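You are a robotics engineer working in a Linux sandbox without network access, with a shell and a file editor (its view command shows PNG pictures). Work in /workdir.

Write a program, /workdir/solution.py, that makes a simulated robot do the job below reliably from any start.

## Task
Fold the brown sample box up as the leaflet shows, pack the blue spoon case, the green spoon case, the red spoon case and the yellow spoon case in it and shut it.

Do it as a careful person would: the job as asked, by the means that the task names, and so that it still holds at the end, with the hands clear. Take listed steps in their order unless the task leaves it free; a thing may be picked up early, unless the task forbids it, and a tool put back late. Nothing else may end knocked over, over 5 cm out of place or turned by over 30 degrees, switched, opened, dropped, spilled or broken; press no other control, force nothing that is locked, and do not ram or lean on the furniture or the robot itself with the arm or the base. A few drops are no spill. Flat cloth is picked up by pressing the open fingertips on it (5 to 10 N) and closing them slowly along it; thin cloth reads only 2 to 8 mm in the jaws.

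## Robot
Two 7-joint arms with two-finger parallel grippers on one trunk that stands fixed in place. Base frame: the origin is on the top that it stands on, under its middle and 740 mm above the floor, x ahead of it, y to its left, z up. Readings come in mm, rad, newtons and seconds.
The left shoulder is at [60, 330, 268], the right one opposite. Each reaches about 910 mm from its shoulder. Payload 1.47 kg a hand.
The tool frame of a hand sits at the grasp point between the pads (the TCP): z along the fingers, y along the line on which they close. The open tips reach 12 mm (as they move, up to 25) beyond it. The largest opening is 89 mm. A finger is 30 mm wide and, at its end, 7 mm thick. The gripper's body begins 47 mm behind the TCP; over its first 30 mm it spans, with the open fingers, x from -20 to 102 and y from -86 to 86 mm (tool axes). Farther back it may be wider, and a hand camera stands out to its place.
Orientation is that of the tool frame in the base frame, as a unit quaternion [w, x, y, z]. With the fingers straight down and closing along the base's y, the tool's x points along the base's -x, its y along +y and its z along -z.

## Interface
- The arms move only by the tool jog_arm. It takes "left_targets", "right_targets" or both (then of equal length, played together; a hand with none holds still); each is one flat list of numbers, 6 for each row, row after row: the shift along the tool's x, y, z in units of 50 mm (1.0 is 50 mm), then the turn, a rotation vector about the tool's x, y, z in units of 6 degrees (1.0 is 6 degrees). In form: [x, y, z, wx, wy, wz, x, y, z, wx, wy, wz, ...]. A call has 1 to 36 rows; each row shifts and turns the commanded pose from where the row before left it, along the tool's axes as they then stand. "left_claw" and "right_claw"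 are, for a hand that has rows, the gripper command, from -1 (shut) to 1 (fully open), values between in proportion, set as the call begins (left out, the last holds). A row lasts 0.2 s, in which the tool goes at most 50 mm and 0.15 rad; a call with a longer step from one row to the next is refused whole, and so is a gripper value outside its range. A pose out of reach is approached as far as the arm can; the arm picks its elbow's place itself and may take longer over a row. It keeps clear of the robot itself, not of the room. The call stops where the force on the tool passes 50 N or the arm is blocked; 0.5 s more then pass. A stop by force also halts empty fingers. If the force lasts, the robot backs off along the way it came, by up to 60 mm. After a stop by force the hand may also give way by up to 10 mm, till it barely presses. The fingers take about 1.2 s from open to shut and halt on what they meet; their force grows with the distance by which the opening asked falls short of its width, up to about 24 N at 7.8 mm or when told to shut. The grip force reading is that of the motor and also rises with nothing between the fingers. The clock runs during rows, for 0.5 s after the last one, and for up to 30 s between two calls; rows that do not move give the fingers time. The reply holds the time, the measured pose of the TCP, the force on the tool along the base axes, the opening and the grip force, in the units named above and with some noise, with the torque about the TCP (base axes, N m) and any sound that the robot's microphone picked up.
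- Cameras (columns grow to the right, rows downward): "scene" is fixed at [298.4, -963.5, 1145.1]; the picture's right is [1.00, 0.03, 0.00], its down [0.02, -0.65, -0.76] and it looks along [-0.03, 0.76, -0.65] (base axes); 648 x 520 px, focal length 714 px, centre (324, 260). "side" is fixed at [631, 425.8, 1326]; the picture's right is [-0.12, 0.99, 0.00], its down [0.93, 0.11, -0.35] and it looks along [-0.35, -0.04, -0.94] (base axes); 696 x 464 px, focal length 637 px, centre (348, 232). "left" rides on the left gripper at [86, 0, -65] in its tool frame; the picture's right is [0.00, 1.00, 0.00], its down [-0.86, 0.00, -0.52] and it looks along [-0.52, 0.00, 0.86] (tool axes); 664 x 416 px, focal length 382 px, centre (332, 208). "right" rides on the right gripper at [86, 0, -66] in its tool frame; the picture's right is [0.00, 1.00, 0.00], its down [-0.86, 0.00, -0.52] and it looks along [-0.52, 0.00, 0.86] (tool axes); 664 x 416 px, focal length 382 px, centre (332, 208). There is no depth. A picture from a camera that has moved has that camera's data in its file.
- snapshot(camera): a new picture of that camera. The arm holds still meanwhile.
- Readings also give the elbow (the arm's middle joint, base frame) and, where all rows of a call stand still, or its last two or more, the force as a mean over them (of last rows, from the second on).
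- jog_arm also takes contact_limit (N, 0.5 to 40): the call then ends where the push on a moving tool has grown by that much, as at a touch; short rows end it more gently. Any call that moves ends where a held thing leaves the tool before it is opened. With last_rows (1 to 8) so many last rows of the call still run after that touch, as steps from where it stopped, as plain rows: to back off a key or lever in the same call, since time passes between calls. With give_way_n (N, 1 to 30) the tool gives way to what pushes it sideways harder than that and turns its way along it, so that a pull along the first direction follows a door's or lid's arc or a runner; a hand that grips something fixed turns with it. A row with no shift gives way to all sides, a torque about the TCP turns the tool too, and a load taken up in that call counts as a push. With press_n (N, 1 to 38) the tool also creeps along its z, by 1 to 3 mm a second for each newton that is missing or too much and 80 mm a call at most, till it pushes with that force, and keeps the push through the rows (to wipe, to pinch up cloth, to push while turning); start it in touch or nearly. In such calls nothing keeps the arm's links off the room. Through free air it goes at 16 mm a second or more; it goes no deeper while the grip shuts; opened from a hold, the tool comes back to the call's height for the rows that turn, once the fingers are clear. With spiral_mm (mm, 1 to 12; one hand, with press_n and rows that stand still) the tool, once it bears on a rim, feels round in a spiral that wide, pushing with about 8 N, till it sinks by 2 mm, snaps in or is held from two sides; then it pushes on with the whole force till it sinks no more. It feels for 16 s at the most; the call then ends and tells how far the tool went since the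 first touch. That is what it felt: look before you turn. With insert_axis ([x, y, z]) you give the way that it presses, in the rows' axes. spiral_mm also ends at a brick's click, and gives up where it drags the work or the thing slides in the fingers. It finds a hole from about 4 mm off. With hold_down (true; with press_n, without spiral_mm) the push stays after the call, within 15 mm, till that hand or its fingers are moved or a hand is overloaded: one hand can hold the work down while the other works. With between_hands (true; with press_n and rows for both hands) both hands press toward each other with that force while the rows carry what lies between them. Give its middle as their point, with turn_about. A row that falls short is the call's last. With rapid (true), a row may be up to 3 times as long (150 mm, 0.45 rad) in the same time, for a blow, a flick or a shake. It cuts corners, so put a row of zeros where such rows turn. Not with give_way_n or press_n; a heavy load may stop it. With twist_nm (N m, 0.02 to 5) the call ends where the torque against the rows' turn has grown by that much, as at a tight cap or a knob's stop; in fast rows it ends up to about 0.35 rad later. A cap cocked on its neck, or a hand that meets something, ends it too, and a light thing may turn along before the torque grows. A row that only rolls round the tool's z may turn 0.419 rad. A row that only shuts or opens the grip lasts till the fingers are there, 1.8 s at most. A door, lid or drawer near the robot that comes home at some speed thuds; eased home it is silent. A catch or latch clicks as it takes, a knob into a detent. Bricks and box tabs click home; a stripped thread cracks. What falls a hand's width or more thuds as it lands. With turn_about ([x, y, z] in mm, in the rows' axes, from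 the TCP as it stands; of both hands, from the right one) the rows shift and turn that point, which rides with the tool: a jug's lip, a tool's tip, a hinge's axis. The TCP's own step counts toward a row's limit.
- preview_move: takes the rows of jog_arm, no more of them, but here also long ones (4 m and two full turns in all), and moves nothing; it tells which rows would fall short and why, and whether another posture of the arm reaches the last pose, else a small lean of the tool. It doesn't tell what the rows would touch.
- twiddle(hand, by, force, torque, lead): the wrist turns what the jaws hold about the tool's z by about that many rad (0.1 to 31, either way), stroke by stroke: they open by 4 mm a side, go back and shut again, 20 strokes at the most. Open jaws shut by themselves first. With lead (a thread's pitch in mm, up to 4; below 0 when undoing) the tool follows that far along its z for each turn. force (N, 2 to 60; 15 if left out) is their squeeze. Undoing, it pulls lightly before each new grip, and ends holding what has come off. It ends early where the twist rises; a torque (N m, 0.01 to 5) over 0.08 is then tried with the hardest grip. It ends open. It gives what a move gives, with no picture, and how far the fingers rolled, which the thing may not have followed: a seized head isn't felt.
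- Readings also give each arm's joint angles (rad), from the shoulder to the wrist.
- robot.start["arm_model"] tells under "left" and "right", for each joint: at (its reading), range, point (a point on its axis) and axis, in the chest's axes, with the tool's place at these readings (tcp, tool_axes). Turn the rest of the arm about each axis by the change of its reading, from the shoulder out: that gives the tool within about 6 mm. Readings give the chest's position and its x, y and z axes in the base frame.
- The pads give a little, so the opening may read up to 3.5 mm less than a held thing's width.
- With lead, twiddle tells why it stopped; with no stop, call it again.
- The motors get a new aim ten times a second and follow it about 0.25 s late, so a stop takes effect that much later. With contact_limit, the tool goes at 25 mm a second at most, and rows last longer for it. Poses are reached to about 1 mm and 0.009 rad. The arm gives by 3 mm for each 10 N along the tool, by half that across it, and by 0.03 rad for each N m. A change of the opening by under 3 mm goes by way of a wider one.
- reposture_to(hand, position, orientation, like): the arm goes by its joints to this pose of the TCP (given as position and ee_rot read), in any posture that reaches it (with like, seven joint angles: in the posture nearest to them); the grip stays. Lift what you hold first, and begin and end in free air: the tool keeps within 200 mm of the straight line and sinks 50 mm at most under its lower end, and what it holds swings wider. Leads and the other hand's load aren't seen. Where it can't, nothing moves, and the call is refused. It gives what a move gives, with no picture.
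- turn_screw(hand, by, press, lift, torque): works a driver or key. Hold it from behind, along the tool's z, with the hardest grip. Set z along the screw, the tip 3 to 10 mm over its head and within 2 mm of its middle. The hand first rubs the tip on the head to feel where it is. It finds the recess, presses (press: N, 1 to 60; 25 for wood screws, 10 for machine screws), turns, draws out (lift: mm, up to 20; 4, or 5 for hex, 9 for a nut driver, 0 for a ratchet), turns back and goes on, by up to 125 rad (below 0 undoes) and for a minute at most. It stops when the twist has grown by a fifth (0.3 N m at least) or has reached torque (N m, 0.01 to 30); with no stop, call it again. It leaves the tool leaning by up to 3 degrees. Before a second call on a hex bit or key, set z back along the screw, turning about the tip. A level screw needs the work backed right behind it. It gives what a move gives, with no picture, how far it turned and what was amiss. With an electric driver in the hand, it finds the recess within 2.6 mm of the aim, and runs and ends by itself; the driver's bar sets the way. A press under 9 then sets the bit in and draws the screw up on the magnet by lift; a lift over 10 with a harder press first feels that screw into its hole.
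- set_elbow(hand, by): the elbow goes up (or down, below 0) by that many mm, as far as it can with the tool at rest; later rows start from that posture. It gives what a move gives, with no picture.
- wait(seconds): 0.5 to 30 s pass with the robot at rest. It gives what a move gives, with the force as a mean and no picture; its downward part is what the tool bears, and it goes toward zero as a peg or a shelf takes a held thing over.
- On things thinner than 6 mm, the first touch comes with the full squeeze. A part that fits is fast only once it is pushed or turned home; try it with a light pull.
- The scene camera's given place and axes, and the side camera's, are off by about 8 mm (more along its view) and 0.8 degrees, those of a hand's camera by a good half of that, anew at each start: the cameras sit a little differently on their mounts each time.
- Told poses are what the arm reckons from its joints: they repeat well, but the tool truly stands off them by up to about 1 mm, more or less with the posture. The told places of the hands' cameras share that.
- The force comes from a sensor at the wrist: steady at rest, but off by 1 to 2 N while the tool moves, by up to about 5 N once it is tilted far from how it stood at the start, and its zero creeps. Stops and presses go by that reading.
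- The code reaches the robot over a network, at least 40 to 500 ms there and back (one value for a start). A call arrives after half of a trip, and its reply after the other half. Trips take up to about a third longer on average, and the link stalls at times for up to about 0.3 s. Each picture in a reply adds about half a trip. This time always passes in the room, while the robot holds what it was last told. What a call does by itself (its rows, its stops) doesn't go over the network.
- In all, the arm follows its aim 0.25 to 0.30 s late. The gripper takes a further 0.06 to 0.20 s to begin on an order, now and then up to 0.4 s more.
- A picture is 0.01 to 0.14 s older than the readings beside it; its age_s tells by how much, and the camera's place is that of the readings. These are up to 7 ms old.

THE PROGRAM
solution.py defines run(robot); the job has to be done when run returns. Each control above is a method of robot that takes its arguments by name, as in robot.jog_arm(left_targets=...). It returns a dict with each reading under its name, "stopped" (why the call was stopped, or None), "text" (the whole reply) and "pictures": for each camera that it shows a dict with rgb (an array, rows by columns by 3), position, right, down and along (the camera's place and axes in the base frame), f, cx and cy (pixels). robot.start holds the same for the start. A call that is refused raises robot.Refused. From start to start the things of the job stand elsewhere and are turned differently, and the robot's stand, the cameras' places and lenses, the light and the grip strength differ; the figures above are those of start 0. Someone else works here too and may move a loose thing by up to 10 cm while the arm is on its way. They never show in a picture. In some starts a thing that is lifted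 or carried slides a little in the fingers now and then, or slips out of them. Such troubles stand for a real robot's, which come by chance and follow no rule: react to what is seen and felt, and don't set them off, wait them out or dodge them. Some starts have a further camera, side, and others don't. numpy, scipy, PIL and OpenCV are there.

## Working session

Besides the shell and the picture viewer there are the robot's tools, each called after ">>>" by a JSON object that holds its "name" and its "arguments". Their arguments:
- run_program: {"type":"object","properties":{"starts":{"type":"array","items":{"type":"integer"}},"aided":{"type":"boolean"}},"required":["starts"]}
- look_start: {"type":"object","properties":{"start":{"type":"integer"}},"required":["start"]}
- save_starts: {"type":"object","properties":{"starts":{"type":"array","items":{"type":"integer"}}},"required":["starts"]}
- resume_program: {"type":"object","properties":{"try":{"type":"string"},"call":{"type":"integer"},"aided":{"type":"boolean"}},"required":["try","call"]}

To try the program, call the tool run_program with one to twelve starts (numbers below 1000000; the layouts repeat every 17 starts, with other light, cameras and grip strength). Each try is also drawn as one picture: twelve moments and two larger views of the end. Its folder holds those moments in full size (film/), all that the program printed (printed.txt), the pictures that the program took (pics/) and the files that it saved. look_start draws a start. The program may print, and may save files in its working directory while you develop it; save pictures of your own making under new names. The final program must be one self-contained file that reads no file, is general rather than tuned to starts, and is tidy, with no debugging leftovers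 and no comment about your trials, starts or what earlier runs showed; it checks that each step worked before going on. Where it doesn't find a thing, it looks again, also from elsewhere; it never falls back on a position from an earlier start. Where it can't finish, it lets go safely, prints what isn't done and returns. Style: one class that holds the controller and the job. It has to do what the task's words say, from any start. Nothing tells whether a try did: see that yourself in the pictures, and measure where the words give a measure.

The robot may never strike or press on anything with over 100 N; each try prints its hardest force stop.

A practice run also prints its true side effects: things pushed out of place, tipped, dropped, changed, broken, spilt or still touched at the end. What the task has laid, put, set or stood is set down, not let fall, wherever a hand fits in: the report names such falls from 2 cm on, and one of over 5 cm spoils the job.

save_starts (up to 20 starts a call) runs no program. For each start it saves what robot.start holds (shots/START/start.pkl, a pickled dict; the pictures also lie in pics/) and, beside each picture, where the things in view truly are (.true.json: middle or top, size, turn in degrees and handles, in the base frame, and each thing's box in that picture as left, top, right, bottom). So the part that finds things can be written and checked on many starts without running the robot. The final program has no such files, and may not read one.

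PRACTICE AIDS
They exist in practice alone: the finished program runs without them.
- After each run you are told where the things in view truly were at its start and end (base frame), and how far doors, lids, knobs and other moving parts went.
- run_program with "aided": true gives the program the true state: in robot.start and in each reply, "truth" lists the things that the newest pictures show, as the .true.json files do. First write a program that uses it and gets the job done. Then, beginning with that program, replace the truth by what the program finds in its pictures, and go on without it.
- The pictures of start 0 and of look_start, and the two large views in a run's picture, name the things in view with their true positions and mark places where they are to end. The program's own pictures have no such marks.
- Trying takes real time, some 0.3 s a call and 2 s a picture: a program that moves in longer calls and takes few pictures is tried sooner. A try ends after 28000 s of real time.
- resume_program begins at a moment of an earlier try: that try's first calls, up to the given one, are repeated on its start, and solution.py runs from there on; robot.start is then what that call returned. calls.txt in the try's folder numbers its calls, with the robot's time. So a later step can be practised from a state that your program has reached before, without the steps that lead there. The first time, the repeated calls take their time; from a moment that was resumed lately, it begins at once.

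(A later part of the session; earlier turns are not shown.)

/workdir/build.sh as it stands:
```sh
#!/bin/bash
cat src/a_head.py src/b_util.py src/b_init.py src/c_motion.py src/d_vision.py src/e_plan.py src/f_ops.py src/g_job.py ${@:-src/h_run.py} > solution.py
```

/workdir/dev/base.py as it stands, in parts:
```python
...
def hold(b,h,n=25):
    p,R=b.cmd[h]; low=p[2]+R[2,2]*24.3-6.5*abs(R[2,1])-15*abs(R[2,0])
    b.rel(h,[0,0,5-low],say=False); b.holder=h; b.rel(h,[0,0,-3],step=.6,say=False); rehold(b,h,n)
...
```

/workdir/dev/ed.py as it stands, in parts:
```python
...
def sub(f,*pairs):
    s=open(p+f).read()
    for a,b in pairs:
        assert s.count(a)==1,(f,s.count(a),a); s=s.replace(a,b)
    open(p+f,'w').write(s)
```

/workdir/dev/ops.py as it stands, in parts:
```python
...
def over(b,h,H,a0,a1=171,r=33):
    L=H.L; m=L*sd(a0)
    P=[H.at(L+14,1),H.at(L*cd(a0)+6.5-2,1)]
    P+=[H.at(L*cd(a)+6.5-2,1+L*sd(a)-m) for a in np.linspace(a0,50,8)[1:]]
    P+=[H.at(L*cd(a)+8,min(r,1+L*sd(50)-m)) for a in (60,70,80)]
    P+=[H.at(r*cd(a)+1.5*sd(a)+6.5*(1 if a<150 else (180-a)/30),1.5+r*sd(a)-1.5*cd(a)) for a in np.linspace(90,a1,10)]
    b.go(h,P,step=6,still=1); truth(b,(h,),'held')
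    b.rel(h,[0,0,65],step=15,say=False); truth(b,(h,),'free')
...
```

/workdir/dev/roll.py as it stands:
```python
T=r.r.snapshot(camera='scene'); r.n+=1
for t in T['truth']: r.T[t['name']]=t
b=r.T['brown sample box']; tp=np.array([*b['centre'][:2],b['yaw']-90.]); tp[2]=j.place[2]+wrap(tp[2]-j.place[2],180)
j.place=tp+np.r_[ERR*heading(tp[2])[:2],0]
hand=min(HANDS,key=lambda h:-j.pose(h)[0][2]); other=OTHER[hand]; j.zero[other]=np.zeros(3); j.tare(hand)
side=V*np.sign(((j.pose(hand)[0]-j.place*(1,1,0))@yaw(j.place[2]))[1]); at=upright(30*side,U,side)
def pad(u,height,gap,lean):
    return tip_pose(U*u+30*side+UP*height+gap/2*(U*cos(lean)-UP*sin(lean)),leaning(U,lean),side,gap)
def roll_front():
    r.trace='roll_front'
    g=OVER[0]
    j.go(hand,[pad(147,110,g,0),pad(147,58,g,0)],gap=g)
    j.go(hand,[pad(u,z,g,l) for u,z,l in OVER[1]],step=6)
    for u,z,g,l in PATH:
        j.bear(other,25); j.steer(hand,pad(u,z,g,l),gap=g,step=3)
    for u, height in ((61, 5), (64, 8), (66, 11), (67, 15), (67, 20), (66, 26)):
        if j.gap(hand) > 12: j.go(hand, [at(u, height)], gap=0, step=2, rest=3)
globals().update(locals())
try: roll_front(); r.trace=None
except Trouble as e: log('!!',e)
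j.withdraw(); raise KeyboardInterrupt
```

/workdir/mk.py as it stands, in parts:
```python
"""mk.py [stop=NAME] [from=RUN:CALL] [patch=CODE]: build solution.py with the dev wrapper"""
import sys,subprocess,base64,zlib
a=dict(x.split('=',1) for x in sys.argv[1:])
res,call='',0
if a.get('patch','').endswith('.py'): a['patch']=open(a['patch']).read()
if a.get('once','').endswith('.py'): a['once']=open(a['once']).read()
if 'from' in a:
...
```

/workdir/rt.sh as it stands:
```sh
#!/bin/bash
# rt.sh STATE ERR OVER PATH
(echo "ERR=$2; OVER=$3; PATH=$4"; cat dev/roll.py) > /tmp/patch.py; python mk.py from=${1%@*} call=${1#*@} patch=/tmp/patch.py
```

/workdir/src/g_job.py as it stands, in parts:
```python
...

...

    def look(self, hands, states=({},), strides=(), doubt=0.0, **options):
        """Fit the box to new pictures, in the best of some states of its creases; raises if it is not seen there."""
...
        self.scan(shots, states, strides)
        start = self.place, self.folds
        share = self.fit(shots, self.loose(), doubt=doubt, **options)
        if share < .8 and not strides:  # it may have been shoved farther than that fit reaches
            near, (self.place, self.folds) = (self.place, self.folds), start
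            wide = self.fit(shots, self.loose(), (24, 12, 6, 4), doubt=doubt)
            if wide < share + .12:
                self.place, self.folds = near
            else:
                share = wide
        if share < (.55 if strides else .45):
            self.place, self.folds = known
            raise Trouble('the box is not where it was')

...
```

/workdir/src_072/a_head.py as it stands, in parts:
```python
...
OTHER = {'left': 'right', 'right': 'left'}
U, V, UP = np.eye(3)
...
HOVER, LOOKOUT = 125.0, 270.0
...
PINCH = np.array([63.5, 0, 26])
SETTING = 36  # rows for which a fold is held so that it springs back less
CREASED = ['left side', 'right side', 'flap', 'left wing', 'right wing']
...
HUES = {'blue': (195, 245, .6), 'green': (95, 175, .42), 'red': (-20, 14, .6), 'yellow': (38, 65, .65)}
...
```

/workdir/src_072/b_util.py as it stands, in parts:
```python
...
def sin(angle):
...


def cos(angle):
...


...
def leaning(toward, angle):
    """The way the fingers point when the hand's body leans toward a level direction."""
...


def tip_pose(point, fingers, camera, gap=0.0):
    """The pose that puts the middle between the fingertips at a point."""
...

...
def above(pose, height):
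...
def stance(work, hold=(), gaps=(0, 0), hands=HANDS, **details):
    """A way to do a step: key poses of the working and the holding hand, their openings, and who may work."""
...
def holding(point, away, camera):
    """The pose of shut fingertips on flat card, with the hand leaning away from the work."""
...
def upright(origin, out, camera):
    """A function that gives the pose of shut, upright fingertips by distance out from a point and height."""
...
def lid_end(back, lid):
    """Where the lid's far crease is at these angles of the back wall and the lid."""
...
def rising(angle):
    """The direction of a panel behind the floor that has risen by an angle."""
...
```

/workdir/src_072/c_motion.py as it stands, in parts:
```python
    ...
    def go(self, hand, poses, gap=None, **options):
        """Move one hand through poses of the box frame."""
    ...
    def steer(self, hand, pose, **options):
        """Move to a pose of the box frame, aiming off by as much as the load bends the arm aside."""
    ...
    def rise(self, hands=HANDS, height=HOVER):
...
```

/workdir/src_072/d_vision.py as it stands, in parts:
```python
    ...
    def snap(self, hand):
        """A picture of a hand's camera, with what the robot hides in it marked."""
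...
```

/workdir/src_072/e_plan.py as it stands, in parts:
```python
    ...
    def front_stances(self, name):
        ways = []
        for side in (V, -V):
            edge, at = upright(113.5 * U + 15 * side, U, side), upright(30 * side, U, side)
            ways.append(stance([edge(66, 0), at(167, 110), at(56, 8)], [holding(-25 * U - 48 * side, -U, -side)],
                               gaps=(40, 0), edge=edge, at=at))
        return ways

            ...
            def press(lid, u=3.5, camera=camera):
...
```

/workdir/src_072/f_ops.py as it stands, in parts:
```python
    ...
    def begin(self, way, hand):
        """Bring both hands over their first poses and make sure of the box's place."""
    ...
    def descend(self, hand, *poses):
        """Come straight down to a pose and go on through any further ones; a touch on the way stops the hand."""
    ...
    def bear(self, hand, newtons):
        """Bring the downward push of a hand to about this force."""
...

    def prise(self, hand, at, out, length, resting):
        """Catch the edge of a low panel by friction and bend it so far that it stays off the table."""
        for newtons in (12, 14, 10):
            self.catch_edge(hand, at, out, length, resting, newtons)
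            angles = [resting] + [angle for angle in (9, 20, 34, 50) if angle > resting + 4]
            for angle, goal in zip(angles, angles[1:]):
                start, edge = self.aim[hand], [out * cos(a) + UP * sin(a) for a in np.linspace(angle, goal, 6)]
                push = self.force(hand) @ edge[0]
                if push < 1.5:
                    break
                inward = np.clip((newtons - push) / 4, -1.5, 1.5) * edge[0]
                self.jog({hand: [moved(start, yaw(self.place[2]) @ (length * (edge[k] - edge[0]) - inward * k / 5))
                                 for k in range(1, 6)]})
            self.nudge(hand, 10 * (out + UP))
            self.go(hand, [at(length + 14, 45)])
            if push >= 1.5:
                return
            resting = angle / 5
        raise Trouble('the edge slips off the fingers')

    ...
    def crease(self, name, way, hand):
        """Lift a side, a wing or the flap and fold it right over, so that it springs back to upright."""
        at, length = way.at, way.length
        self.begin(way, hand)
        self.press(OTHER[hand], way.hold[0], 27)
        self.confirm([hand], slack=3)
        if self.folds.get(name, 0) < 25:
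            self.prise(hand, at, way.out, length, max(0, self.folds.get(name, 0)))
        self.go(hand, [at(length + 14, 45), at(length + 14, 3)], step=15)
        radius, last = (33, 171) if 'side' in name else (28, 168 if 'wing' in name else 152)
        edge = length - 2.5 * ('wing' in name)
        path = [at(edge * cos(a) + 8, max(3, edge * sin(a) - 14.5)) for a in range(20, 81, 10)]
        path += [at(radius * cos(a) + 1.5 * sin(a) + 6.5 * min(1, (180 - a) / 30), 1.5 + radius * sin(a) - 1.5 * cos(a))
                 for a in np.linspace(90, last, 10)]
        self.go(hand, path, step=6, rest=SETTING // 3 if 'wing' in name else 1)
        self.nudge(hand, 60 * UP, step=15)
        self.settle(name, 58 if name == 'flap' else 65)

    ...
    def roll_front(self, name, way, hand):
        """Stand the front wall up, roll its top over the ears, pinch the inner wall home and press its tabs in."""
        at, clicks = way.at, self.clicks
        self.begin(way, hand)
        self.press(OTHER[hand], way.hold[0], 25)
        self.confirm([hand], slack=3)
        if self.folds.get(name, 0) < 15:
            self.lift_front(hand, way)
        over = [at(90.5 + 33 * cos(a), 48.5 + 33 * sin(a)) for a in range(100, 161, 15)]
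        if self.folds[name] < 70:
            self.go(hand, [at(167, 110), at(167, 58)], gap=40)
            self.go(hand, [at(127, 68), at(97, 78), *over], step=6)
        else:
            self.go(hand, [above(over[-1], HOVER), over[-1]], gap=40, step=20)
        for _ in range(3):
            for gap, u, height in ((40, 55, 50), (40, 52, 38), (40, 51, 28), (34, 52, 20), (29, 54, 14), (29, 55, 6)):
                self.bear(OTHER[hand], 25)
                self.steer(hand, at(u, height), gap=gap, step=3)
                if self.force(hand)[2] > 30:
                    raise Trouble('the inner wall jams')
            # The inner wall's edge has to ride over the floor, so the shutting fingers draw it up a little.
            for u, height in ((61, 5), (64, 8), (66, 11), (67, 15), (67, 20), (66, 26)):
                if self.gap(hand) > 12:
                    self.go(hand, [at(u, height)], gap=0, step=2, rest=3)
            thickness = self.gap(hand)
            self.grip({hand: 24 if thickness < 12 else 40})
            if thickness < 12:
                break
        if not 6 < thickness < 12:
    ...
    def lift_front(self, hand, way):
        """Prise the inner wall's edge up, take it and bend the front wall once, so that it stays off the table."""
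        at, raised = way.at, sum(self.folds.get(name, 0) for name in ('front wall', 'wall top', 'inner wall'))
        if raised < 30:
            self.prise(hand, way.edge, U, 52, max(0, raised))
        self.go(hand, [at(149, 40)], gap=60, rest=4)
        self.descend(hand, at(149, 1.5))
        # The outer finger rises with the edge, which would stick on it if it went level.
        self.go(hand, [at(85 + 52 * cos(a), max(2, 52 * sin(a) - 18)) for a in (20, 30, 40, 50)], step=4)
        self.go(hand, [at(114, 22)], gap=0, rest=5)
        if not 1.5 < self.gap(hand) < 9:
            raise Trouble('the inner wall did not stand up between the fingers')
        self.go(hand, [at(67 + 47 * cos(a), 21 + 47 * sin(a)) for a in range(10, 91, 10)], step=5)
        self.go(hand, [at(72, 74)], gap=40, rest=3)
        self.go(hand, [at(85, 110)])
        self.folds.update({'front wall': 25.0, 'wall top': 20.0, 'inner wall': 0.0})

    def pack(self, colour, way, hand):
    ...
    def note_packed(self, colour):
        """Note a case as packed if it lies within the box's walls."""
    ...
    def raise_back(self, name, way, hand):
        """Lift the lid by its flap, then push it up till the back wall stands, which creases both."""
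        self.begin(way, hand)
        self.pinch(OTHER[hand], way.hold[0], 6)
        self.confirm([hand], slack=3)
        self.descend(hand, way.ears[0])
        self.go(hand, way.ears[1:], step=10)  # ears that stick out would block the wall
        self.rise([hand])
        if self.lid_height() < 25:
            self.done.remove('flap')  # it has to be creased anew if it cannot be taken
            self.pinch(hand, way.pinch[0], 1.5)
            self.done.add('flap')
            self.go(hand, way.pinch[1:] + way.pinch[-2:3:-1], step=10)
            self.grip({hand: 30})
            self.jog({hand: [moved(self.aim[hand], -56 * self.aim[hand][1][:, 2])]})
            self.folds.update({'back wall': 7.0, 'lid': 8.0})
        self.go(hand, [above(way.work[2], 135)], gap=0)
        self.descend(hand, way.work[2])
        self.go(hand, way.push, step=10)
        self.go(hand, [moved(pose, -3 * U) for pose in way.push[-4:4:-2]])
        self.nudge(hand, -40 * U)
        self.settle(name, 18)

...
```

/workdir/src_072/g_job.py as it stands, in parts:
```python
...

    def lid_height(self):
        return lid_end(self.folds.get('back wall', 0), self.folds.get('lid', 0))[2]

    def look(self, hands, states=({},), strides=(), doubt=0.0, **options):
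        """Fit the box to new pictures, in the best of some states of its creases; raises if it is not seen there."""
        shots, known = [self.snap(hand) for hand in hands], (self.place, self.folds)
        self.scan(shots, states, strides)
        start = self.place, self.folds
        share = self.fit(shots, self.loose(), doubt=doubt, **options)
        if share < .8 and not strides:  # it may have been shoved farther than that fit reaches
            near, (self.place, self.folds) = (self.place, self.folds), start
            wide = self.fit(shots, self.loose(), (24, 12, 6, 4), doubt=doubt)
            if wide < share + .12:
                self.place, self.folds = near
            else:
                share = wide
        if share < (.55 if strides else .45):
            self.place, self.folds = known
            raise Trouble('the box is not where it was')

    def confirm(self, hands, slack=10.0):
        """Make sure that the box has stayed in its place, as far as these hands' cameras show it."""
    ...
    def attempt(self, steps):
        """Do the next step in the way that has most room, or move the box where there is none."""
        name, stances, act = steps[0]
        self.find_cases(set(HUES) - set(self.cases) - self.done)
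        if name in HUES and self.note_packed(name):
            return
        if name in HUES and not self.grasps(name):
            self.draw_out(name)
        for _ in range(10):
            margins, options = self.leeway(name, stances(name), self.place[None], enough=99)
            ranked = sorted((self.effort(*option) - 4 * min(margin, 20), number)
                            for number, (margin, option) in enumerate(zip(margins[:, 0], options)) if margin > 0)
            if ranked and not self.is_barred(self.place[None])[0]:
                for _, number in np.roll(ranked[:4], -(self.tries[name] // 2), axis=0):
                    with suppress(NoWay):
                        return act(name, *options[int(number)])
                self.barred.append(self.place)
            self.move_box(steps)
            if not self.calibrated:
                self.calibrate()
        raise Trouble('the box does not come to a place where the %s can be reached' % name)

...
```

```bash
cd /workdir; ./trc.sh 076_start42; echo; ./trc.sh 075_start42
```

```text
400 <module>/roll_front R [169.7 30.3 81.9] F[-0.3 0.1 0. ] g46.1      |  FW=36 WT=27 IW=7 LFE=77 RFE=76 LS=76 RS=73 e -3.5
402 <module>/roll_front R [69.3 30.1 77.7] F[0. 1.1 5.4] g46.3         |  FW=90 WT=53 IW=16 LFE=102 RFE=108 LS=80 RS=76 e -3.5
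404 <module>/bear L [-27.2 -46. 26.3] F[-1.4 0.3 22.1] g0.0            |  FW=90 WT=53 IW=16 LFE=102 RFE=108 LS=80 RS=76 e -3.5
406 <module>/steer R [65.2 29.8 74. ] F[-0.1 0.9 7.3] g42.4            |  FW=92 WT=57 IW=18 LFE=105 RFE=112 LS=82 RS=80 e -3.5
408 <module>/bear L [-27.3 -46. 26.2] F[-0.6 -0.4 25.2] g0.0           |  FW=92 WT=58 IW=18 LFE=105 RFE=112 LS=82 RS=80 e -3.5
410 <module>/steer R [58.6 29.4 68.9] F[-0.3 1.6 9.2] g42.8            |  FW=92 WT=60 IW=31 LFE=104 RFE=110 LS=84 RS=84 e -3.5
412 <module>/steer R [52.6 29.3 67.1] F[2.3 2.4 19.1] g44.0            |  FW=91 WT=53 IW=46 LFE=103 RFE=109 LS=85 RS=86 e -3.5
414 <module>/steer R [53.4 31. 55.3] F[0.2 0.3 3.4] g40.7 stopped in r |  FW=89 WT=74 IW=53 LFE=92 RFE=92 LS=88 RS=88 e -3.5
416 <module>/steer L [-27.4 -46.1 26.6] F[0.2 -3.8 13.4] g0.0 R [54.5  |  FW=89 WT=77 IW=53 LFE=92 RFE=92 LS=88 RS=88 e -3.5
418 <module>/bear L [-27.5 -45.9 26.4] F[2.3 -5.5 21. ] g0.0           |  FW=89 WT=78 IW=53 LFE=92 RFE=92 LS=88 RS=88 e -3.5
420 <module>/bear L [-27.6 -45.9 26.3] F[3.4 -6.2 24.7] g0.0           |  FW=89 WT=78 IW=53 LFE=92 RFE=92 LS=88 RS=88 e -3.5
422 <module>/steer R [53.4 30.5 43.9] F[2.5 1.3 4.6] g35.1             |  FW=91 WT=85 IW=53 LFE=93 RFE=93 LS=89 RS=89 e -3.5
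424 <module>/steer R [55.4 29.1 38.5] F[4.7 0.8 6.6] g30.8             |  FW=91 WT=92 IW=56 LFE=92 RFE=92 LS=90 RS=90 e -3.5
426 <module>/steer R [55.3 28.9 30.7] F[4.9 -0.2 5.6] g30.8            |  FW=90 WT=97 IW=56 LFE=92 RFE=92 LS=90 RS=90 e -2.7
428 <module>/roll_front R [64.7 29.7 29.2] F[6.3 1.5 7.1] g9.2         |  FW=90 WT=72 IW=109 LFE=90 RFE=90 LS=88 RS=88 e -1.9

400 <module>/roll_front R [169.9 30.3 82. ] F[-0.4 -0.2 0.3] g46.1     |  FW=36 WT=27 IW=7 LFE=77 RFE=76 LS=76 RS=73 e -4.
402 <module>/roll_front R [67.8 30.4 77.6] F[0.1 0.9 5.3] g46.3        |  FW=92 WT=52 IW=15 LFE=104 RFE=110 LS=80 RS=77 e -4.
404 <module>/bear L [-26.7 -46. 26.3] F[-1.3 0.2 22.1] g0.0            |  FW=92 WT=52 IW=15 LFE=104 RFE=110 LS=80 RS=77 e -4.
406 <module>/steer R [64.2 29.7 75. ] F[2.1 2.2 8.1] g39.2             |  FW=92 WT=56 IW=19 LFE=105 RFE=111 LS=82 RS=80 e -4.
408 <module>/steer R [57.4 29.6 71.4] F[6.3 2.6 14.9] g40.5            |  FW=92 WT=52 IW=36 LFE=104 RFE=112 LS=83 RS=82 e -4.
410 <module>/bear L [-26.8 -46. 26.2] F[-0.5 -0.2 25.1] g0.0           |  FW=92 WT=52 IW=37 LFE=104 RFE=112 LS=83 RS=83 e -4.
412 <module>/steer R [52.1 29.5 67.4] F[8.3 4.7 22.2] g45.2            |  FW=92 WT=44 IW=53 LFE=103 RFE=110 LS=84 RS=85 e -4.
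414 <module>/steer R [49.2 29. 64.6] F[6.8 1.9 23.6] g47.2             |  FW=91 WT=41 IW=60 LFE=102 RFE=110 LS=84 RS=86 e -4.
416 <module>/steer R [49.8 29.2 63.2] F[6.5 2.6 30.7] g46.3            |  FW=91 WT=36 IW=70 LFE=100 RFE=108 LS=84 RS=86 e -4.
418 <module>/steer R [57.4 32.5 41.2] F[-0.3 -1.3 3.1] g30.0           |  FW=89 WT=62 IW=88 LFE=90 RFE=90 LS=87 RS=87 e -4.
420 <module>/steer R [57.7 32.8 40.2] F[-0.5 -0.4 0.3] g30.4 stopped i |  FW=88 WT=61 IW=89 LFE=89 RFE=90 LS=87 RS=87 e -4.
422 <module>/steer L [-27.1 -46.1 26.6] F[0.6 -3.6 13.4] g0.0 R [57. 3 |  FW=89 WT=61 IW=93 LFE=90 RFE=90 LS=87 RS=87 e -4.
424 <module>/roll_front R [64.5 31.8 28.7] F[5.8 2. 2.2] g9.2          |  FW=90 WT=65 IW=115 LFE=90 RFE=90 LS=88 RS=88 e -1.8
```

```bash
cd /workdir; ./rt.sh 073_start42:338@397 6 "(46,[(107,68,0),(77,78,4),(66,81,8),(58,78.4,12),(51,73.8,16),(45,67.4,19),(41,60,20)])" "[(38,54,41,20),(34,44,41,14),(31,33,40,6),(29.5,27,40,0),(33.5,20,34,0),(38,14,29,0),(39,6,29,0)]"
```

```text
(no output)
```

>>> {"name": "resume_program", "arguments": {"try": "073_start42", "call": 397, "aided": true}}

```text
start 42: the program did not end by itself; ended at 709 s after 32 calls; force stops 0; side effects: none; picture: runs/077_start42/film.png
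truly, at the start (base frame, mm): brown sample box middle [64.0, -163.0, 2.0], turned -86.0 degrees; blue spoon case middle [104.0, -537.0, 14.0], turned 0.0 degrees; brown sample box inside top [66.0, -163.0, 3.0], turned -86.0 degrees; green spoon case middle [201.0, -542.0, 14.0], turned -5.0 degrees; red spoon case middle [108.0, -463.0, 14.0], turned -7.0 degrees; yellow spoon case middle [206.0, -469.0, 14.0], turned -1.0 degrees; box leaflet middle [492.0, -116.0, 133.0], turned -74.0 degrees; brown sample box lid flap middle [319.0, -145.0, 2.0], turned to 0.0 degrees (shut 90.0, open 0.0); brown sample box left lid wing middle [234.0, -46.0, 2.0], turned to 0.0 degrees (shut 90.0, open 0.0); brown sample box lid middle [239.0, -150.0, 2.0], turned to -0.0 degrees (shut 90.0, open 0.0); brown sample box right lid wing middle [249.0, -254.0, 2.0], turned to 0.0 degrees (shut 90.0, open 0.0); blue t-shirt middle [281.0, -750.0, 22.0], its own corners (two of the hem, then the upper outer ends) [[441.0, -860.0, 40.0], [171.0, -851.0, 34.0], [124.0, -728.0, 20.0], [419.0, -704.0, 36.0]], the middle of its top edge [247.0, -626.0, 44.0], 23% lying open; brown sample box left back ear middle [145.0, -42.0, 2.0], turned to 0.0 degrees (shut 90.0, open 0.0); brown sample box back wall middle [154.0, -157.0, 2.0], turned to -0.0 degrees (shut 90.0, open 0.0); laundry basket middle [285.0, -750.0, 25.0], turned -90.0 degrees; steel tray middle [155.0, -503.0, 6.0], turned -3.0 degrees
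truly, at the end (base frame, mm): brown sample box middle [295.0, 202.0, 2.0], turned -55.0 degrees; blue spoon case middle [104.0, -537.0, 14.0], turned 0.0 degrees; brown sample box inside top [296.0, 203.0, 3.0], turned -55.0 degrees; green spoon case middle [201.0, -542.0, 14.0], turned -5.0 degrees; red spoon case middle [108.0, -463.0, 14.0], turned -7.0 degrees; yellow spoon case middle [206.0, -469.0, 14.0], turned -1.0 degrees; brown sample box wall top middle [243.0, 166.0, 49.0], turned to 78.4 degrees (shut 90.0, open 0.0); brown sample box left back ear middle [311.0, 294.0, 26.0], turned to 83.5 degrees (shut 90.0, open 0.0); brown sample box left side middle [242.0, 277.0, 25.0], turned to 88.7 degrees (shut 90.0, open 0.0); brown sample box right front ear middle [280.0, 114.0, 26.0], turned to 89.6 degrees (shut 90.0, open 0.0); brown sample box inner wall middle [246.0, 168.0, 27.0], turned to 100.5 degrees (shut 90.0, open 0.0); brown sample box front wall middle [241.0, 164.0, 25.0], turned to 89.5 degrees (shut 90.0, open 0.0); brown sample box left front ear middle [207.0, 217.0, 26.0], turned to 89.6 degrees (shut 90.0, open 0.0); brown sample box right side middle [348.0, 127.0, 25.0], turned to 88.6 degrees (shut 90.0, open 0.0); brown sample box back wall middle [368.0, 255.0, 2.0], turned to 0.0 degrees (shut 90.0, open 0.0); brown sample box right back ear middle [384.0, 185.0, 26.0], turned to 91.8 degrees (shut 90.0, open 0.0)
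truly, parts that move: brown sample box lid flap turns from 90 (shut) to 0 (open) degrees: 0 at the start, 0 to 0 on the way, 0 at the end; brown sample box left lid wing turns from 90 (shut) to 0 (open) degrees: 0 at the start, 0 to 0 on the way, 0 at the end; brown sample box lid turns from 90 (shut) to 0 (open) degrees: -0 at the start, -0 to -0 on the way, -0 at the end; brown sample box right lid wing turns from 90 (shut) to 0 (open) degrees: 0 at the start, 0 to 0 on the way, 0 at the end; brown sample box left back ear turns from 90 (shut) to 0 (open) degrees: 0 at the start, 0 to 83.5 on the way, 83.5 at the end; brown sample box back wall turns from 90 (shut) to 0 (open) degrees: -0 at the start, -0 to 0.2 on the way, 0 at the end; brown sample box left side turns from 90 (shut) to 0 (open) degrees: 76.3 at the start, 76.3 to 90 on the way, 88.7 at the end; brown sample box inner wall turns from 90 (shut) to 0 (open) degrees: 6.8 at the start, 6.8 to 109.4 on the way, 100.5 at the end
stopped
```

```bash
cd /workdir; ./trc.sh 077_start42
```

```text
400 <module>/roll_front R [170.9 30.1 81.3] F[0.1 0.4 -0.2] g46.1      |  FW=36 WT=27 IW=7 LFE=77 RFE=76 LS=76 RS=73 e 6.
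402 <module>/roll_front R [69.1 30.1 77.8] F[0.4 0.8 6.6] g46.3        |  FW=82 WT=58 IW=17 LFE=94 RFE=100 LS=78 RS=75 e 6.
404 <module>/bear L [-36.7 -46. 26.3] F[-1.4 0.3 22.1] g0.0            |  FW=82 WT=58 IW=17 LFE=94 RFE=100 LS=78 RS=75 e 6.
406 <module>/steer R [64.7 29.9 74.4] F[-0.2 1.6 7.8] g41.6            |  FW=82 WT=66 IW=17 LFE=97 RFE=104 LS=81 RS=79 e 6.
408 <module>/bear L [-36.8 -46. 26.2] F[-0.7 -0.3 25.2] g0.0           |  FW=82 WT=66 IW=17 LFE=97 RFE=103 LS=81 RS=79 e 6.
410 <module>/steer R [60. 29.7 65.8] F[0. 0. 6.1] g41.2                |  FW=84 WT=85 IW=18 LFE=95 RFE=102 LS=89 RS=89 e 6.
412 <module>/steer R [52.9 29.8 60.7] F[-1. -0. 8.2] g41.6             |  FW=86 WT=92 IW=24 LFE=89 RFE=93 LS=90 RS=91 e 6.
414 <module>/steer R [49.2 29.9 55.8] F[-2.6 -1.2 6.9] g42.0           |  FW=87 WT=90 IW=37 LFE=89 RFE=90 LS=90 RS=91 e 6.
416 <module>/steer R [50.7 30.9 48. ] F[-1.7 -0.4 5.3] g34.4           |  FW=88 WT=98 IW=43 LFE=90 RFE=90 LS=90 RS=90 e 6.
418 <module>/steer R [52.1 30.7 41.4] F[-2.6 -0.1 4.2] g30.0           |  FW=88 WT=98 IW=54 LFE=90 RFE=90 LS=90 RS=90 e 6.
420 <module>/steer R [53. 30.4 33.1] F[-3. -0. 3.9] g30.0              |  FW=89 WT=97 IW=61 LFE=90 RFE=90 LS=90 RS=90 e 6.
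422 <module>/roll_front R [58.1 30.7 33.7] F[-0.5 0.9 9.3] g9.7        |  FW=90 WT=71 IW=109 LFE=90 RFE=90 LS=89 RS=89 e 5.2
```

```bash
cd /workdir; sed -n 1,215p src/d_vision.py
```

```text
    # ------------------------------------------------------------------ pictures

    def snap(self, hand):
        """A picture of a hand's camera, with what the robot hides in it marked."""
        picture = self.robot.snapshot(camera=hand)['pictures'][hand]
        shot = SimpleNamespace(
            hand=hand, rgb=np.asarray(picture['rgb']), eye=np.array(picture['position'], float), f=picture['f'],
            axes=np.column_stack([picture['right'], picture['down'], picture['along']]),
            centre=np.array([picture['cx'], picture['cy']]) - .5, warmth=None,
            balls={name: self.balls_now(name)[0] for name in HANDS})
        red, green, blue = cv2.split(cv2.blur(np.float32(shot.rgb), (3, 3)))
        dark = (np.maximum(red, blue) < 62) & (red - blue < .3 * (red + 10))
        dark = cv2.morphologyEx(np.uint8(dark), cv2.MORPH_OPEN, np.ones((7, 7)))
        rays = unit(self.rays(shot, grid(*map(range, dark.shape[::-1]))[::2, ::2])).astype(np.float32)
        column = [(shoulder * (1, 1, 0) + UP * z, FOOT_RADIUS + 4)
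                  for shoulder in self.shoulder.values() for z in range(0, 300, 35)]
        pole = [(U * x + UP * z, r) for x, z, r in ((0, 0, 52), (0, 40, 56), (45, 85, 50), (-35, 85, 50))]
        held = [(self.pose(hand)[0] + 20 * self.pose(hand)[1][:, 2], 42)] * bool(self.load[hand])
        hidden = np.zeros(rays.shape[:2], bool)
        for middle, radius in [*zip(shot.balls[OTHER[hand]], RADII + 8), *column, *pole, *held]:
            off = middle - shot.eye
            hidden |= rays @ off.astype(np.float32) > np.sqrt(max(dot(off, off) - radius ** 2, 0))
        hidden = cv2.resize(hidden.T.astype(np.uint8), dark.shape[::-1], interpolation=cv2.INTER_NEAREST)
        shot.hidden = (cv2.dilate(dark, np.ones((7, 7))) | hidden) > 0
        return shot

    def camera(self, shot, mounts=None):
        """Where a picture was taken from and the camera's axes, with the error of its mount taken out."""
        mount = (self.mounts if mounts is None else mounts)[HANDS.index(shot.hand)]
        return shot.eye + shot.axes @ mount[:3], shot.axes @ Rotation.from_rotvec(mount[3:], degrees=True).as_matrix()

    def rays(self, shot, pixels, mounts=None):
        flat = (pixels - shot.centre) / shot.f
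        return np.concatenate([flat, np.ones_like(flat[..., :1])], -1) @ self.camera(shot, mounts)[1].T

    def pixels(self, shot, points):
        eye, turn = self.camera(shot)
        local = (points - eye) @ turn
        return shot.centre + shot.f * local[..., :2] / np.maximum(local[..., 2:], 1e-3)

    def sample(self, shot, image, points):
        """An image's values where rows of points are seen; NaN outside it."""
        pixels = np.clip(self.pixels(shot, points), -9, 9999).astype(np.float32)
        return cv2.remap(image, pixels, None, cv2.INTER_LINEAR, borderValue=np.nan)

    @staticmethod
    def cast(eye, rays, height=0.0):
        """Where rays from an eye meet a level plane."""
        return eye + rays * (eye[2] - height) / np.maximum(-rays[..., 2:], .08 * norm(rays)[..., None])

    def balanced(self, shot):
        return cv2.GaussianBlur(shot.rgb.astype(np.float32) + 4, (0, 0), .7) / self.tints[shot.hand]

    def warmth(self, shot):
        """How much browner than grey each pixel is: about 0.5 on card, 0 on the table, NaN where hidden."""
        if shot.warmth is None:
            red, green, blue = np.moveaxis(self.balanced(shot), -1, 0)
            warmth = np.log(red / blue)
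            share = (green - blue) / np.maximum(red - blue, 1)
            other = cv2.blur(((warmth > .3) & ((share < .25) | (warmth > 1.25))).astype(np.float32), (5, 5)) > .5
            shot.warmth = np.where(shot.hidden | other, np.nan, np.clip(warmth, -.05, .8)).astype(np.float32)
        return shot.warmth

    def balance(self, shots):
        """Take each camera's colour cast from the grey that fills most of its pictures."""
        for hand in {shot.hand for shot in shots}:
            colours = np.concatenate([shot.rgb[::6, ::6].reshape(-1, 3) for shot in shots if shot.hand == hand]) + 4.0
            ratios = np.log(colours / colours[:, 1:2])[colours[:, 1] > 80]
            grey = np.zeros(3)
            for reach in (.25, .12, .08):
                grey = np.median(ratios[abs(ratios - grey).max(1) < reach], axis=0)
            self.tints[hand] = np.exp(grey).astype(np.float32)

    # ------------------------------------------------------------------ finding the box

    def shadow(self, eye, place, shape):
        """The corners of each panel as cast on the table from an eye."""
        corners = self.cast(eye, spread(place, np.concatenate(list(shape.values()))) - eye)[:, :2]
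        return np.split(corners, np.cumsum([len(panel) for panel in shape.values()])[:-1])

    @staticmethod
    def raster(polygons, corner, size, cell):
        mask = np.zeros(size, np.uint8)
        for polygon in polygons:
            hull = cv2.convexHull(np.int32(np.round((polygon - corner)[:, ::-1] / cell * 16)))
            cv2.fillConvexPoly(mask, hull, 1, shift=4)
        return mask

    def plan_view(self, shot, corner, size, cell):
        """A picture laid on the table: 1 for card, -1 for anything else, 0 where hidden or too far."""
        ground = grid(np.arange(size[0]) * cell + corner[0], np.arange(size[1]) * cell + corner[1], [0])[:, :, 0]
        card = np.nan_to_num(np.clip((self.sample(shot, self.warmth(shot), ground) - .2) / .08, -1, 1))
        return card * (norm(ground - shot.eye) < 2.3 * shot.eye[2])

    def search(self, shots):
        """Put the box where its outline from above covers the most card."""
        cell, size = 5.0, (260, 400)
        card = sum(self.plan_view(shot, MAP_CORNER, size, cell) for shot in shots)
        card = np.clip(card, -1, 1).astype(np.float32)
        best = 0.0
        for angle in range(0, 360, 4):
            outline = [spread((0, 0, angle), corners)[:, :2] for corners in panels(self.folds).values()]
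            mask = self.raster(outline, -60 * cell, (121, 121), cell)
            score = cv2.filter2D(card, -1, mask.astype(np.float32), borderType=cv2.BORDER_CONSTANT) / mask.sum()
            if score.max() > best:
                best = score.max()
                self.place = np.r_[MAP_CORNER[:2] + cell * np.array(np.unravel_index(score.argmax(), size)), angle]
        return best

    def scan(self, shots, states, strides=()):
        """Take the set of crease angles and, by these strides, the place whose silhouette covers the most card."""
        corner, size, cell = self.place[:2] - 450, (360, 360), 2.5
        cards = [(self.camera(shot)[0], self.plan_view(shot, corner, size, cell)) for shot in shots]
        shapes = [panels({**self.folds, **state}) for state in states]

        def score(place, state):
            return sum((card * self.raster(self.shadow(eye, place, shapes[state]), corner, size, cell)).sum()
                       for eye, card in cards) - .3 * state

        best = 0
        for stride in [*strides, 0]:
            moves = np.r_[[0 * U], np.eye(3), -np.eye(3)] * (stride, stride, stride / 3)
            for _ in range(6 * bool(stride)):
                move = max(moves, key=lambda move: score(self.place + move, best))
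                self.place = self.place + move
                if not move.any():
                    break
            best = max(range(len(states)), key=lambda state: score(self.place, state))
        self.folds = {**self.folds, **states[best]}
        return score(self.place, best)

    def contour(self, shot, reach):
        """Points of the box's silhouette, as shares of pairs of corners, and the card's edge seen near each."""
        eye = self.camera(shot)[0]
        polygons = self.shadow(eye, self.place, panels(self.folds))
        corners, pairs, first = np.concatenate(polygons), [], 0
        for polygon in polygons:
            hull = cv2.convexHull(np.float32(polygon), returnPoints=False)[:, 0] + first
            first += len(polygon)
            for a, b in zip(hull, np.roll(hull, -1)):
                count = min(int(norm(corners[b] - corners[a]) / 6), 40)
                pairs += [(a, b, (k + .5) / count) for k in range(count)]
        a, b, share = (np.array(column) for column in zip(*pairs))
        points = corners[a] + (corners[b] - corners[a]) * share[:, None]
        normals = unit(corners[b] - corners[a])[:, ::-1] * (1, -1)
        mask = self.raster(polygons, self.place[:2] - 500, (1000, 1000), 1.0)
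        outer = ~np.any([mask[tuple(np.clip(np.round(points + normals * d - self.place[:2] + 500), 0, 999).astype(int).T)]
                         for d in (2, 5)], axis=0)
        offsets = np.arange(-reach - 3, reach + 3.1, .5)
        lines = points[:, None] + normals[:, None] * offsets[:, None]
        lines = np.concatenate([lines, 0 * lines[..., :1]], -1)
        windows = np.lib.stride_tricks.sliding_window_view(self.sample(shot, self.warmth(shot), lines), 13, axis=1)
        inside, outside = windows[..., :6].mean(2), windows[..., 7:].mean(2)
        drop = np.where((inside > .16) & (outside < np.clip(inside / 2, .1, .3)), inside - outside, 0)
        found = np.argmax(drop * np.exp(-(offsets[6:-6] / reach) ** 2 * (.7 if reach > 6 else .1)), axis=1)
        rows = np.arange(len(points))
        shown = outer & (norm(points - eye[:2]) < 1.9 * eye[2]) & np.isfinite(drop + inside + outside)[:, len(offsets) // 2 - 6]
        good = shown & (drop[rows, found] > .12) & np.isfinite(inside + outside)[rows, np.minimum(found + 2, drop.shape[1] - 1)]
        return SimpleNamespace(a=a[good], b=b[good], share=share[good, None], normals=normals[good], shown=shown.sum(),
                               pixels=self.pixels(shot, lines[rows, found + 6])[good],
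                               close=(abs(offsets[found + 6])[good] < 2.6).sum())

    def fit(self, shots, creases=(), reaches=(12, 6, 4), calibrate=False, slack=20.0, doubt=0.0):
        """Fit the box's place, some creases and, if asked, the cameras' mounts; gives the share of outline that fits."""
        spreads = np.r_[slack, slack, .4 * slack, np.full(len(creases), 8.0), np.tile([3, 3, 7, .35, .35, .35], 2 * calibrate)]
        prior = np.r_[self.place, [self.folds.get(name, 0.0) for name in creases], np.zeros(12 * calibrate)]
        values = np.r_[prior[:3 + len(creases)], self.mounts.ravel()[:12 * calibrate]]

        def unpack(x):
            return (x[:3], {**self.folds, **dict(zip(creases, x[3:]))}, x[-12:].reshape(2, 6) if calibrate else self.mounts)

        def misses(x):
            place, folds, mounts = unpack(x)
            corners, parts = spread(place, np.concatenate(list(panels(folds).values()))), []
            for shot, seen in zip(shots, contours):
                eye = self.camera(shot, mounts)[0]
                model = self.cast(eye, corners[seen.a] * (1 - seen.share) + corners[seen.b] * seen.share - eye)
                miss = model - self.cast(eye, self.rays(shot, seen.pixels, mounts))
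                parts.append(dot(miss[:, :2], seen.normals) * np.minimum(1, 350 / norm(model - eye)))
            miss = np.concatenate(parts) / scale
            return np.r_[np.sign(miss) * np.sqrt(np.log1p(miss ** 2)), 2 * (x - prior) / spreads]

        for reach in reaches:
            contours, scale = [self.contour(shot, reach) for shot in shots], reach / 4
            values = least_squares(misses, values, x_scale=spreads, max_nfev=12).x
            self.place, self.folds, self.mounts = unpack(values)
        contours = [self.contour(shot, 4) for shot in shots]
        return (sum(seen.close for seen in contours) + doubt * 15) / (sum(seen.shown for seen in contours) + 15)

    # ------------------------------------------------------------------ finding the cases

    def sight_case(self, shot, colour, strength=1.0):
        """How well a picture shows a case, a dark outline round its colour and a pale spoon, and where."""
        def slopes(image):
            return np.dstack([cv2.Sobel(np.float32(image), cv2.CV_32F, *order) / 8 for order in ((1, 0), (0, 1))])

        def match(image, template):
            return cv2.filter2D(image, -1, np.float32(template), borderType=cv2.BORDER_CONSTANT)

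        hue, saturation, value = np.moveaxis(cv2.cvtColor(self.balanced(shot) / 255, cv2.COLOR_RGB2HSV), -1, 0)
        low, high, vivid = HUES[colour]
        tinge = np.clip(1.5 * saturation / (vivid * strength) - .5, 0, 1) * ((hue - low) % 360 < high - low) * (value > .09)
        labels, _ = ndimage.label(cv2.dilate(np.uint8(cv2.blur(tinge, (3, 3)) > .6), np.ones((9, 9))))
        eye, best, steps = self.camera(shot)[0], (0.0, None), np.arange(-80.0, 81)
        for label in np.argsort(-np.bincount(labels.ravel())[1:])[:4] + 1:
            points = self.cast(eye, self.rays(shot, np.argwhere(labels == label)[:, ::-1]), 13.0)
            middle, extent = (points.min(0) + points.max(0)) / 2, np.ptp(points, axis=0).max()
            if not 25 < extent < 170 or norm(middle - eye) > 1.7 * eye[2] or self.support(middle) < 0:
                continue
            plane = middle + grid(steps, steps, [0])[:, :, 0]
            seen = np.nan_to_num(self.sample(shot, tinge, plane))
            edge = np.nan_to_num(slopes(-np.log(self.sample(shot, value * (1 - saturation) + .06, plane))))
            edge /= norm(edge)[..., None] + .04
            for angle in range(0, 180, 3):
```

```bash
cd /workdir; cat dev/ed.py; cat > /tmp/e1.py <<'EOF'
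exec(open('dev/ed.py').read())
sub('f_ops.py',
('''    def prise(self, hand, at, out, length, resting):
        """Catch the edge of a low panel by friction and bend it so far that it stays off the table."""
''','''    def prise(self, hand, name, at, out, length, resting):
        """Catch the edge of a low panel by friction and bend its crease so far that it stays off the table."""
'''),
('''            self.go(hand, [at(length + 14, 45)])
            if push >= 1.5:
                return
            resting = angle / 5
''','''            self.go(hand, [at(length + 14, 45), above(at(length + 14, 45), HOVER)])
            resting = self.folds[name] = max(resting, 15 if push >= 1.5 else angle / 5)
            self.confirm([hand], slack=6)  # the push may have shifted the box
            if push >= 1.5:
                return
'''),
("self.press(OTHER[hand], way.hold[0], 27)","self.press(OTHER[hand], way.hold[0], 28)"),
("self.prise(hand, at, way.out, length, max(0, self.folds.get(name, 0)))","self.prise(hand, name, at, way.out, length, max(0, self.folds.get(name, 0)))"),
('''        at, clicks = way.at, self.clicks
        self.begin(way, hand)
        self.press(OTHER[hand], way.hold[0], 25)
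''','''        at, pad, clicks = way.at, way.pad, self.clicks
        self.begin(way, hand)
        self.press(OTHER[hand], way.hold[0], 30)
'''),
('''        over = [at(90.5 + 33 * cos(a), 48.5 + 33 * sin(a)) for a in range(100, 161, 15)]
        if self.folds[name] < 70:
            self.go(hand, [at(167, 110), at(167, 58)], gap=40)
            self.go(hand, [at(127, 68), at(97, 78), *over], step=6)
        else:
            self.go(hand, [above(over[-1], HOVER), over[-1]], gap=40, step=20)
        for _ in range(3):
            for gap, u, height in ((40, 55, 50), (40, 52, 38), (40, 51, 28), (34, 52, 20), (29, 54, 14), (29, 55, 6)):
                self.bear(OTHER[hand], 25)
                self.steer(hand, at(u, height), gap=gap, step=3)
''','''        if self.folds[name] < 70:
            self.go(hand, [at(167, 110), at(167, 58)], gap=40)
            self.go(hand, [at(129, 68), at(99, 78)], step=6)
            self.go(hand, [pad(*point) for point in OVER_THE_TOP], gap=OVER_THE_TOP[0][2], step=6)
        else:
            last = pad(*OVER_THE_TOP[-1])
            self.go(hand, [above(last, HOVER), last], gap=OVER_THE_TOP[0][2], step=20)
        for way_down in (DOWN_INSIDE, DOWN_INSIDE[3:], DOWN_INSIDE[3:]):
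            for point in way_down:
                self.bear(OTHER[hand], 25)
                self.steer(hand, pad(*point), gap=point[2], step=3)
'''),
("            self.prise(hand, way.edge, U, 52, max(0, raised))","            self.prise(hand, 'wall top', way.edge, U, 52, max(0, raised))"),
('''        self.go(hand, [at(149, 40)], gap=60, rest=4)
''','''        self.go(hand, [above(at(149, 40), self.aim[hand][0][2]), at(149, 40)], gap=60, rest=4)
'''),
('''        self.go(hand, [at(85, 110)])
        self.folds.update({'front wall': 25.0, 'wall top': 20.0, 'inner wall': 0.0})
''','''        self.go(hand, [at(85, 110), at(167, 110)])
        self.folds.update({'front wall': 34.0, 'wall top': 26.0, 'inner wall': 6.0})
        self.confirm([hand], slack=6)
'''),
('''        self.descend(hand, way.ears[0])
        self.go(hand, way.ears[1:], step=10)  # ears that stick out would block the wall
        self.rise([hand])
''','''        if self.lid_height() < 50:
            self.descend(hand, way.ears[0])
            self.go(hand, way.ears[1:], step=10)  # ears that stick out would block the wall
            self.rise([hand])
'''),
)
sub('a_head.py',
('''SETTING = 36''','''# The way of the inner fingertip as it rolls the front wall: u, z, the opening and the outward lean of the hand.
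OVER_THE_TOP = [(68, 81, 62, 8), (60, 78.4, 62, 12), (53, 73.8, 62, 16), (47, 67.4, 62, 19), (43, 60, 62, 20)]
DOWN_INSIDE = [(41, 57, 50, 20), (39.5, 53, 41, 19), (36, 44, 41, 14), (33, 33, 40, 6), (31, 27, 40, 0),
               (35, 20, 34, 0), (39.5, 14, 29, 0), (40.5, 6, 29, 0)]
SETTING = 36'''))
sub('e_plan.py',
('''            edge, at = upright(113.5 * U + 15 * side, U, side), upright(30 * side, U, side)
            ways.append(stance([edge(66, 0), at(167, 110), at(56, 8)], [holding(-25 * U - 48 * side, -U, -side)],
                               gaps=(40, 0), edge=edge, at=at))
''','''            def pad(u, z, gap, lean, side=side):
                return tip_pose(u * U + 30 * side + z * UP - gap / 2 * rising(lean), leaning(U, lean), side, gap)

            edge, at = upright(113.5 * U + 15 * side, U, side), upright(30 * side, U, side)
            ways.append(stance([edge(66, 0), at(167, 110), pad(*DOWN_INSIDE[0]), at(56, 8)],
                               [holding(-25 * U - 48 * side, -U, -side)], gaps=(40, 0), edge=edge, at=at, pad=pad))
'''))
sub('g_job.py',
('''    def lid_height(self):
        return lid_end(self.folds.get('back wall', 0), self.folds.get('lid', 0))[2]
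''','''    def lid_height(self, state=()):
        folds = {**self.folds, **dict(state)}
        return lid_end(folds.get('back wall', 0), folds.get('lid', 0))[2]
'''),
('''        shots, known = [self.snap(hand) for hand in hands], (self.place, self.folds)
''','''        high = [hand for hand in hands if self.aim[hand][0][2] > max(map(self.lid_height, states)) + 40]
        shots, known = [self.snap(hand) for hand in high or hands], (self.place, self.folds)
'''),
('''        if name in HUES and self.note_packed(name):
            return
''','''        if name in HUES and self.note_packed(name):
            return
        if name == 'back wall' and self.folds.get(name, 0) > 30:
            return self.done.add(name)
'''))
sub('d_vision.py',("for stride in [*strides, 0]:","for stride in [0, *strides]:"))
EOF
python /tmp/e1.py; ./build.sh; python -c "import solution"; cat dev/p1.py dev/p4.py
```

```text
p='/workdir/src/'
def sub(f,*pairs):
    s=open(p+f).read()
    for a,b in pairs:
        assert s.count(a)==1,(f,s.count(a),a); s=s.replace(a,b)
    open(p+f,'w').write(s)
from v3 import *
def job(n):
    j=Job.__new__(Job); j.__dict__.update(pickle.load(open(f'sv/job{n}.pkl','rb'))); j.done=set(); j.packed=[]; j.goal=None; j.barred=[]; j.daring=0; j.vacant=[]
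    j.cases={c:np.r_[j.T[c+' spoon case']['centre'][:2],j.T[c+' spoon case']['yaw']] for c in HUES}
    return j
def finish(j,name,way):
    j.done.add(name)
    if 'side' in name: j.folds[name]=82; j.folds[name[:-4]+'front ear']=j.folds[name[:-4]+'back ear']=-33
    elif name=='front wall': j.folds.update(ROLLED)
    elif name in HUES: j.packed.append(way.slot); j.vacant.append(j.cases[name])
    elif name=='back wall': j.folds.update({'back wall':40,'lid':2})
    else: j.folds[name]=72 if name=='flap' else 83
def simulate(j,n,im=None):
    log=[]; t0=time.time(); k=.42
    def px(p): return np.int32(np.c_[(900-p[:,1])*k,(770-p[:,0])*k])
    for it in range(60):
      try:
        steps=j.steps()
        if not steps: break
        if not j.done: steps=j.opening(steps)
        name,st,act=steps[0]
        if name in HUES and not j.grasps(name):
            ok=[s for s,g,t in itertools.product(j.vacant,j.grasps(name,CASE_LENGTH),(90,-90)) if j.can_grasp(g.hand,placed(s+UP*t,g.held),CASE_LENGTH)]
            if not ok: raise Trouble('unreachable '+name)
            j.cases[name]=ok[0]; log.append('DRAW')
        M,O=j.leeway(name,st(name),j.place[None],99); m=M.max(0); o=[O[M[:,0].argmax()]] if O else []
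        if m[0]>0: finish(j,name,o[0][0]); j.daring=0; log.append('%s%s%.0f'%(''.join(w[0] for w in name.split()).upper(),o[0][1][0],m[0]))
        else:
            p=j.plan_move(steps); leg=p.leg if j.done else p.leg[:8]; j.place=leg[-1]; log.append('>%s%d(%.0f,%.0f,%.0f)'%(p.hand[0],len(leg),*leg[-1][:2],wrap(leg[-1][2])))
            if im is not None:
                cv2.polylines(im,[px(leg)],False,(0,0,0),2)
                for c in panels(j.folds).values(): cv2.polylines(im,[px(spread(j.place,c[:len(c)//2]))],True,[(255,0,0),(0,150,0),(0,0,255),(0,0,0)][len(j.done)//4])
      except Trouble as e:
        log.append('!!'+name); j.tries[name]+=1; j.daring=min(10,j.daring+5*isinstance(e,NoPlace))
        if j.tries[name]>4: break
    print(n,' '.join(log),'%.0fs'%(time.time()-t0),flush=True)
if __name__=='__main__':
  ims=[]
  for n in map(int,sys.argv[1:]):
    j=job(n); im=mapim(j).copy(); simulate(j,n,im); cv2.putText(im,str(n),(5,25),0,1,(0,0,0),2); ims.append(im)
  for i in range(0,len(ims),6): save(f'v/plan{sys.argv[1]}_{i//6}.png',ims[i:i+6])
from p1 import *
for a in sys.argv[1:]:
    run,call=a.split(':'); j=Job.__new__(Job); j.__dict__.update(pickle.load(open(f'runs/{run}/state{call}.pkl','rb'))); j.daring=0; j.vacant=[]; j.tries=Counter()
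    j.table=j.table[np.minimum(abs(j.table[:,0]),abs(j.table[:,1]))<.1] if '13' in run else j.table
    j.chart(j.things,np.zeros((0,3))); simulate(j,a)
```

```bash
cd /workdir; (python dev/p4.py 070_start29:67 071_start29:67 > /tmp/p4.txt 2>&1 &) ; (cd dev; timeout 500 python p1.py 2 8 9 0 > /tmp/p1.txt 2>&1); sleep 5; cat /tmp/p4.txt /tmp/p1.txt; cd /workdir; python mk.py from=072_start42:337 stop='left wing' patch="r.trace='roll_front'"
```

```text
070_start29:67 LWl12 >r19(36,118,80) LSr11 >r16(236,193,-40) RSl21 LFEr32 >r5(236,168,0) LBEr25 RFEr22 !!right back ear >r10(236,393,20) >l5(311,418,60) >l19(286,368,-100) RBEl20 FWr15 >r18(311,143,0) >l11(286,318,100) RWl18 Fr38 Bl26 Gr21 Rl15 >l20(311,118,-90) Yl40 BWl15 Ll26 51s
071_start29:67 LWl10 >r16(61,143,90) LSr23 >l12(261,143,-10) RSl9 LFEr12 LBEr22 RFEr29 >l13(311,268,100) RBEr12 FWl29 RWl6 Fr2 Br40 Gr40 Rl21 Yr15 >l20(311,118,-90) BWl15 Ll24 21s
2 LWl11 >r20(301,-271,55) LSr33 RSl14 LFEr20 LBEr20 RFEl38 >r22(276,154,85) RBEl12 FWl14 >r13(276,-121,135) RWr17 Fr27 Br36 Gr37 Rr35 Yr34 BWr16 >r4(301,-196,145) Lr34 15s
8 >r2(39,-137,-176) Fl18 >l23(389,288,174) LSl19 RSr29 LFEl21 LBEl33 RFEr22 >l5(339,263,-146) RBEl23 FWr27 >l11(314,338,114) LWl32 RWr17 Br25 Gr30 >l19(189,-12,114) Rr40 Yr35 BWr30 >l12(264,-287,124) Lr15 16s
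9 >l3(57,-118,-179) Fl31 >r17(332,282,31) LSr12 RSl15 >r2(307,257,21) LFEr19 LBEr40 RFEl23 >r9(382,307,-39) >l10(257,157,-89) RBEl29 FWr27 >r7(207,182,-149) LWl17 RWr11 Br10 Gr21 Rr40 >r6(232,57,-119) Yr40 BWl26 >r14(257,157,11) Ll3 32s
0 >r2(295,106,12) LSr24 >r9(295,-19,92) RSr20 LFEl40 LBEr40 RFEl33 RBEr19 FWl38 >r9(320,181,62) LWr13 RWl9 Fr18 Bl18 Gl18 Rl18 >r5(320,81,92) Yl18 BWr18 Lr18 16s
```

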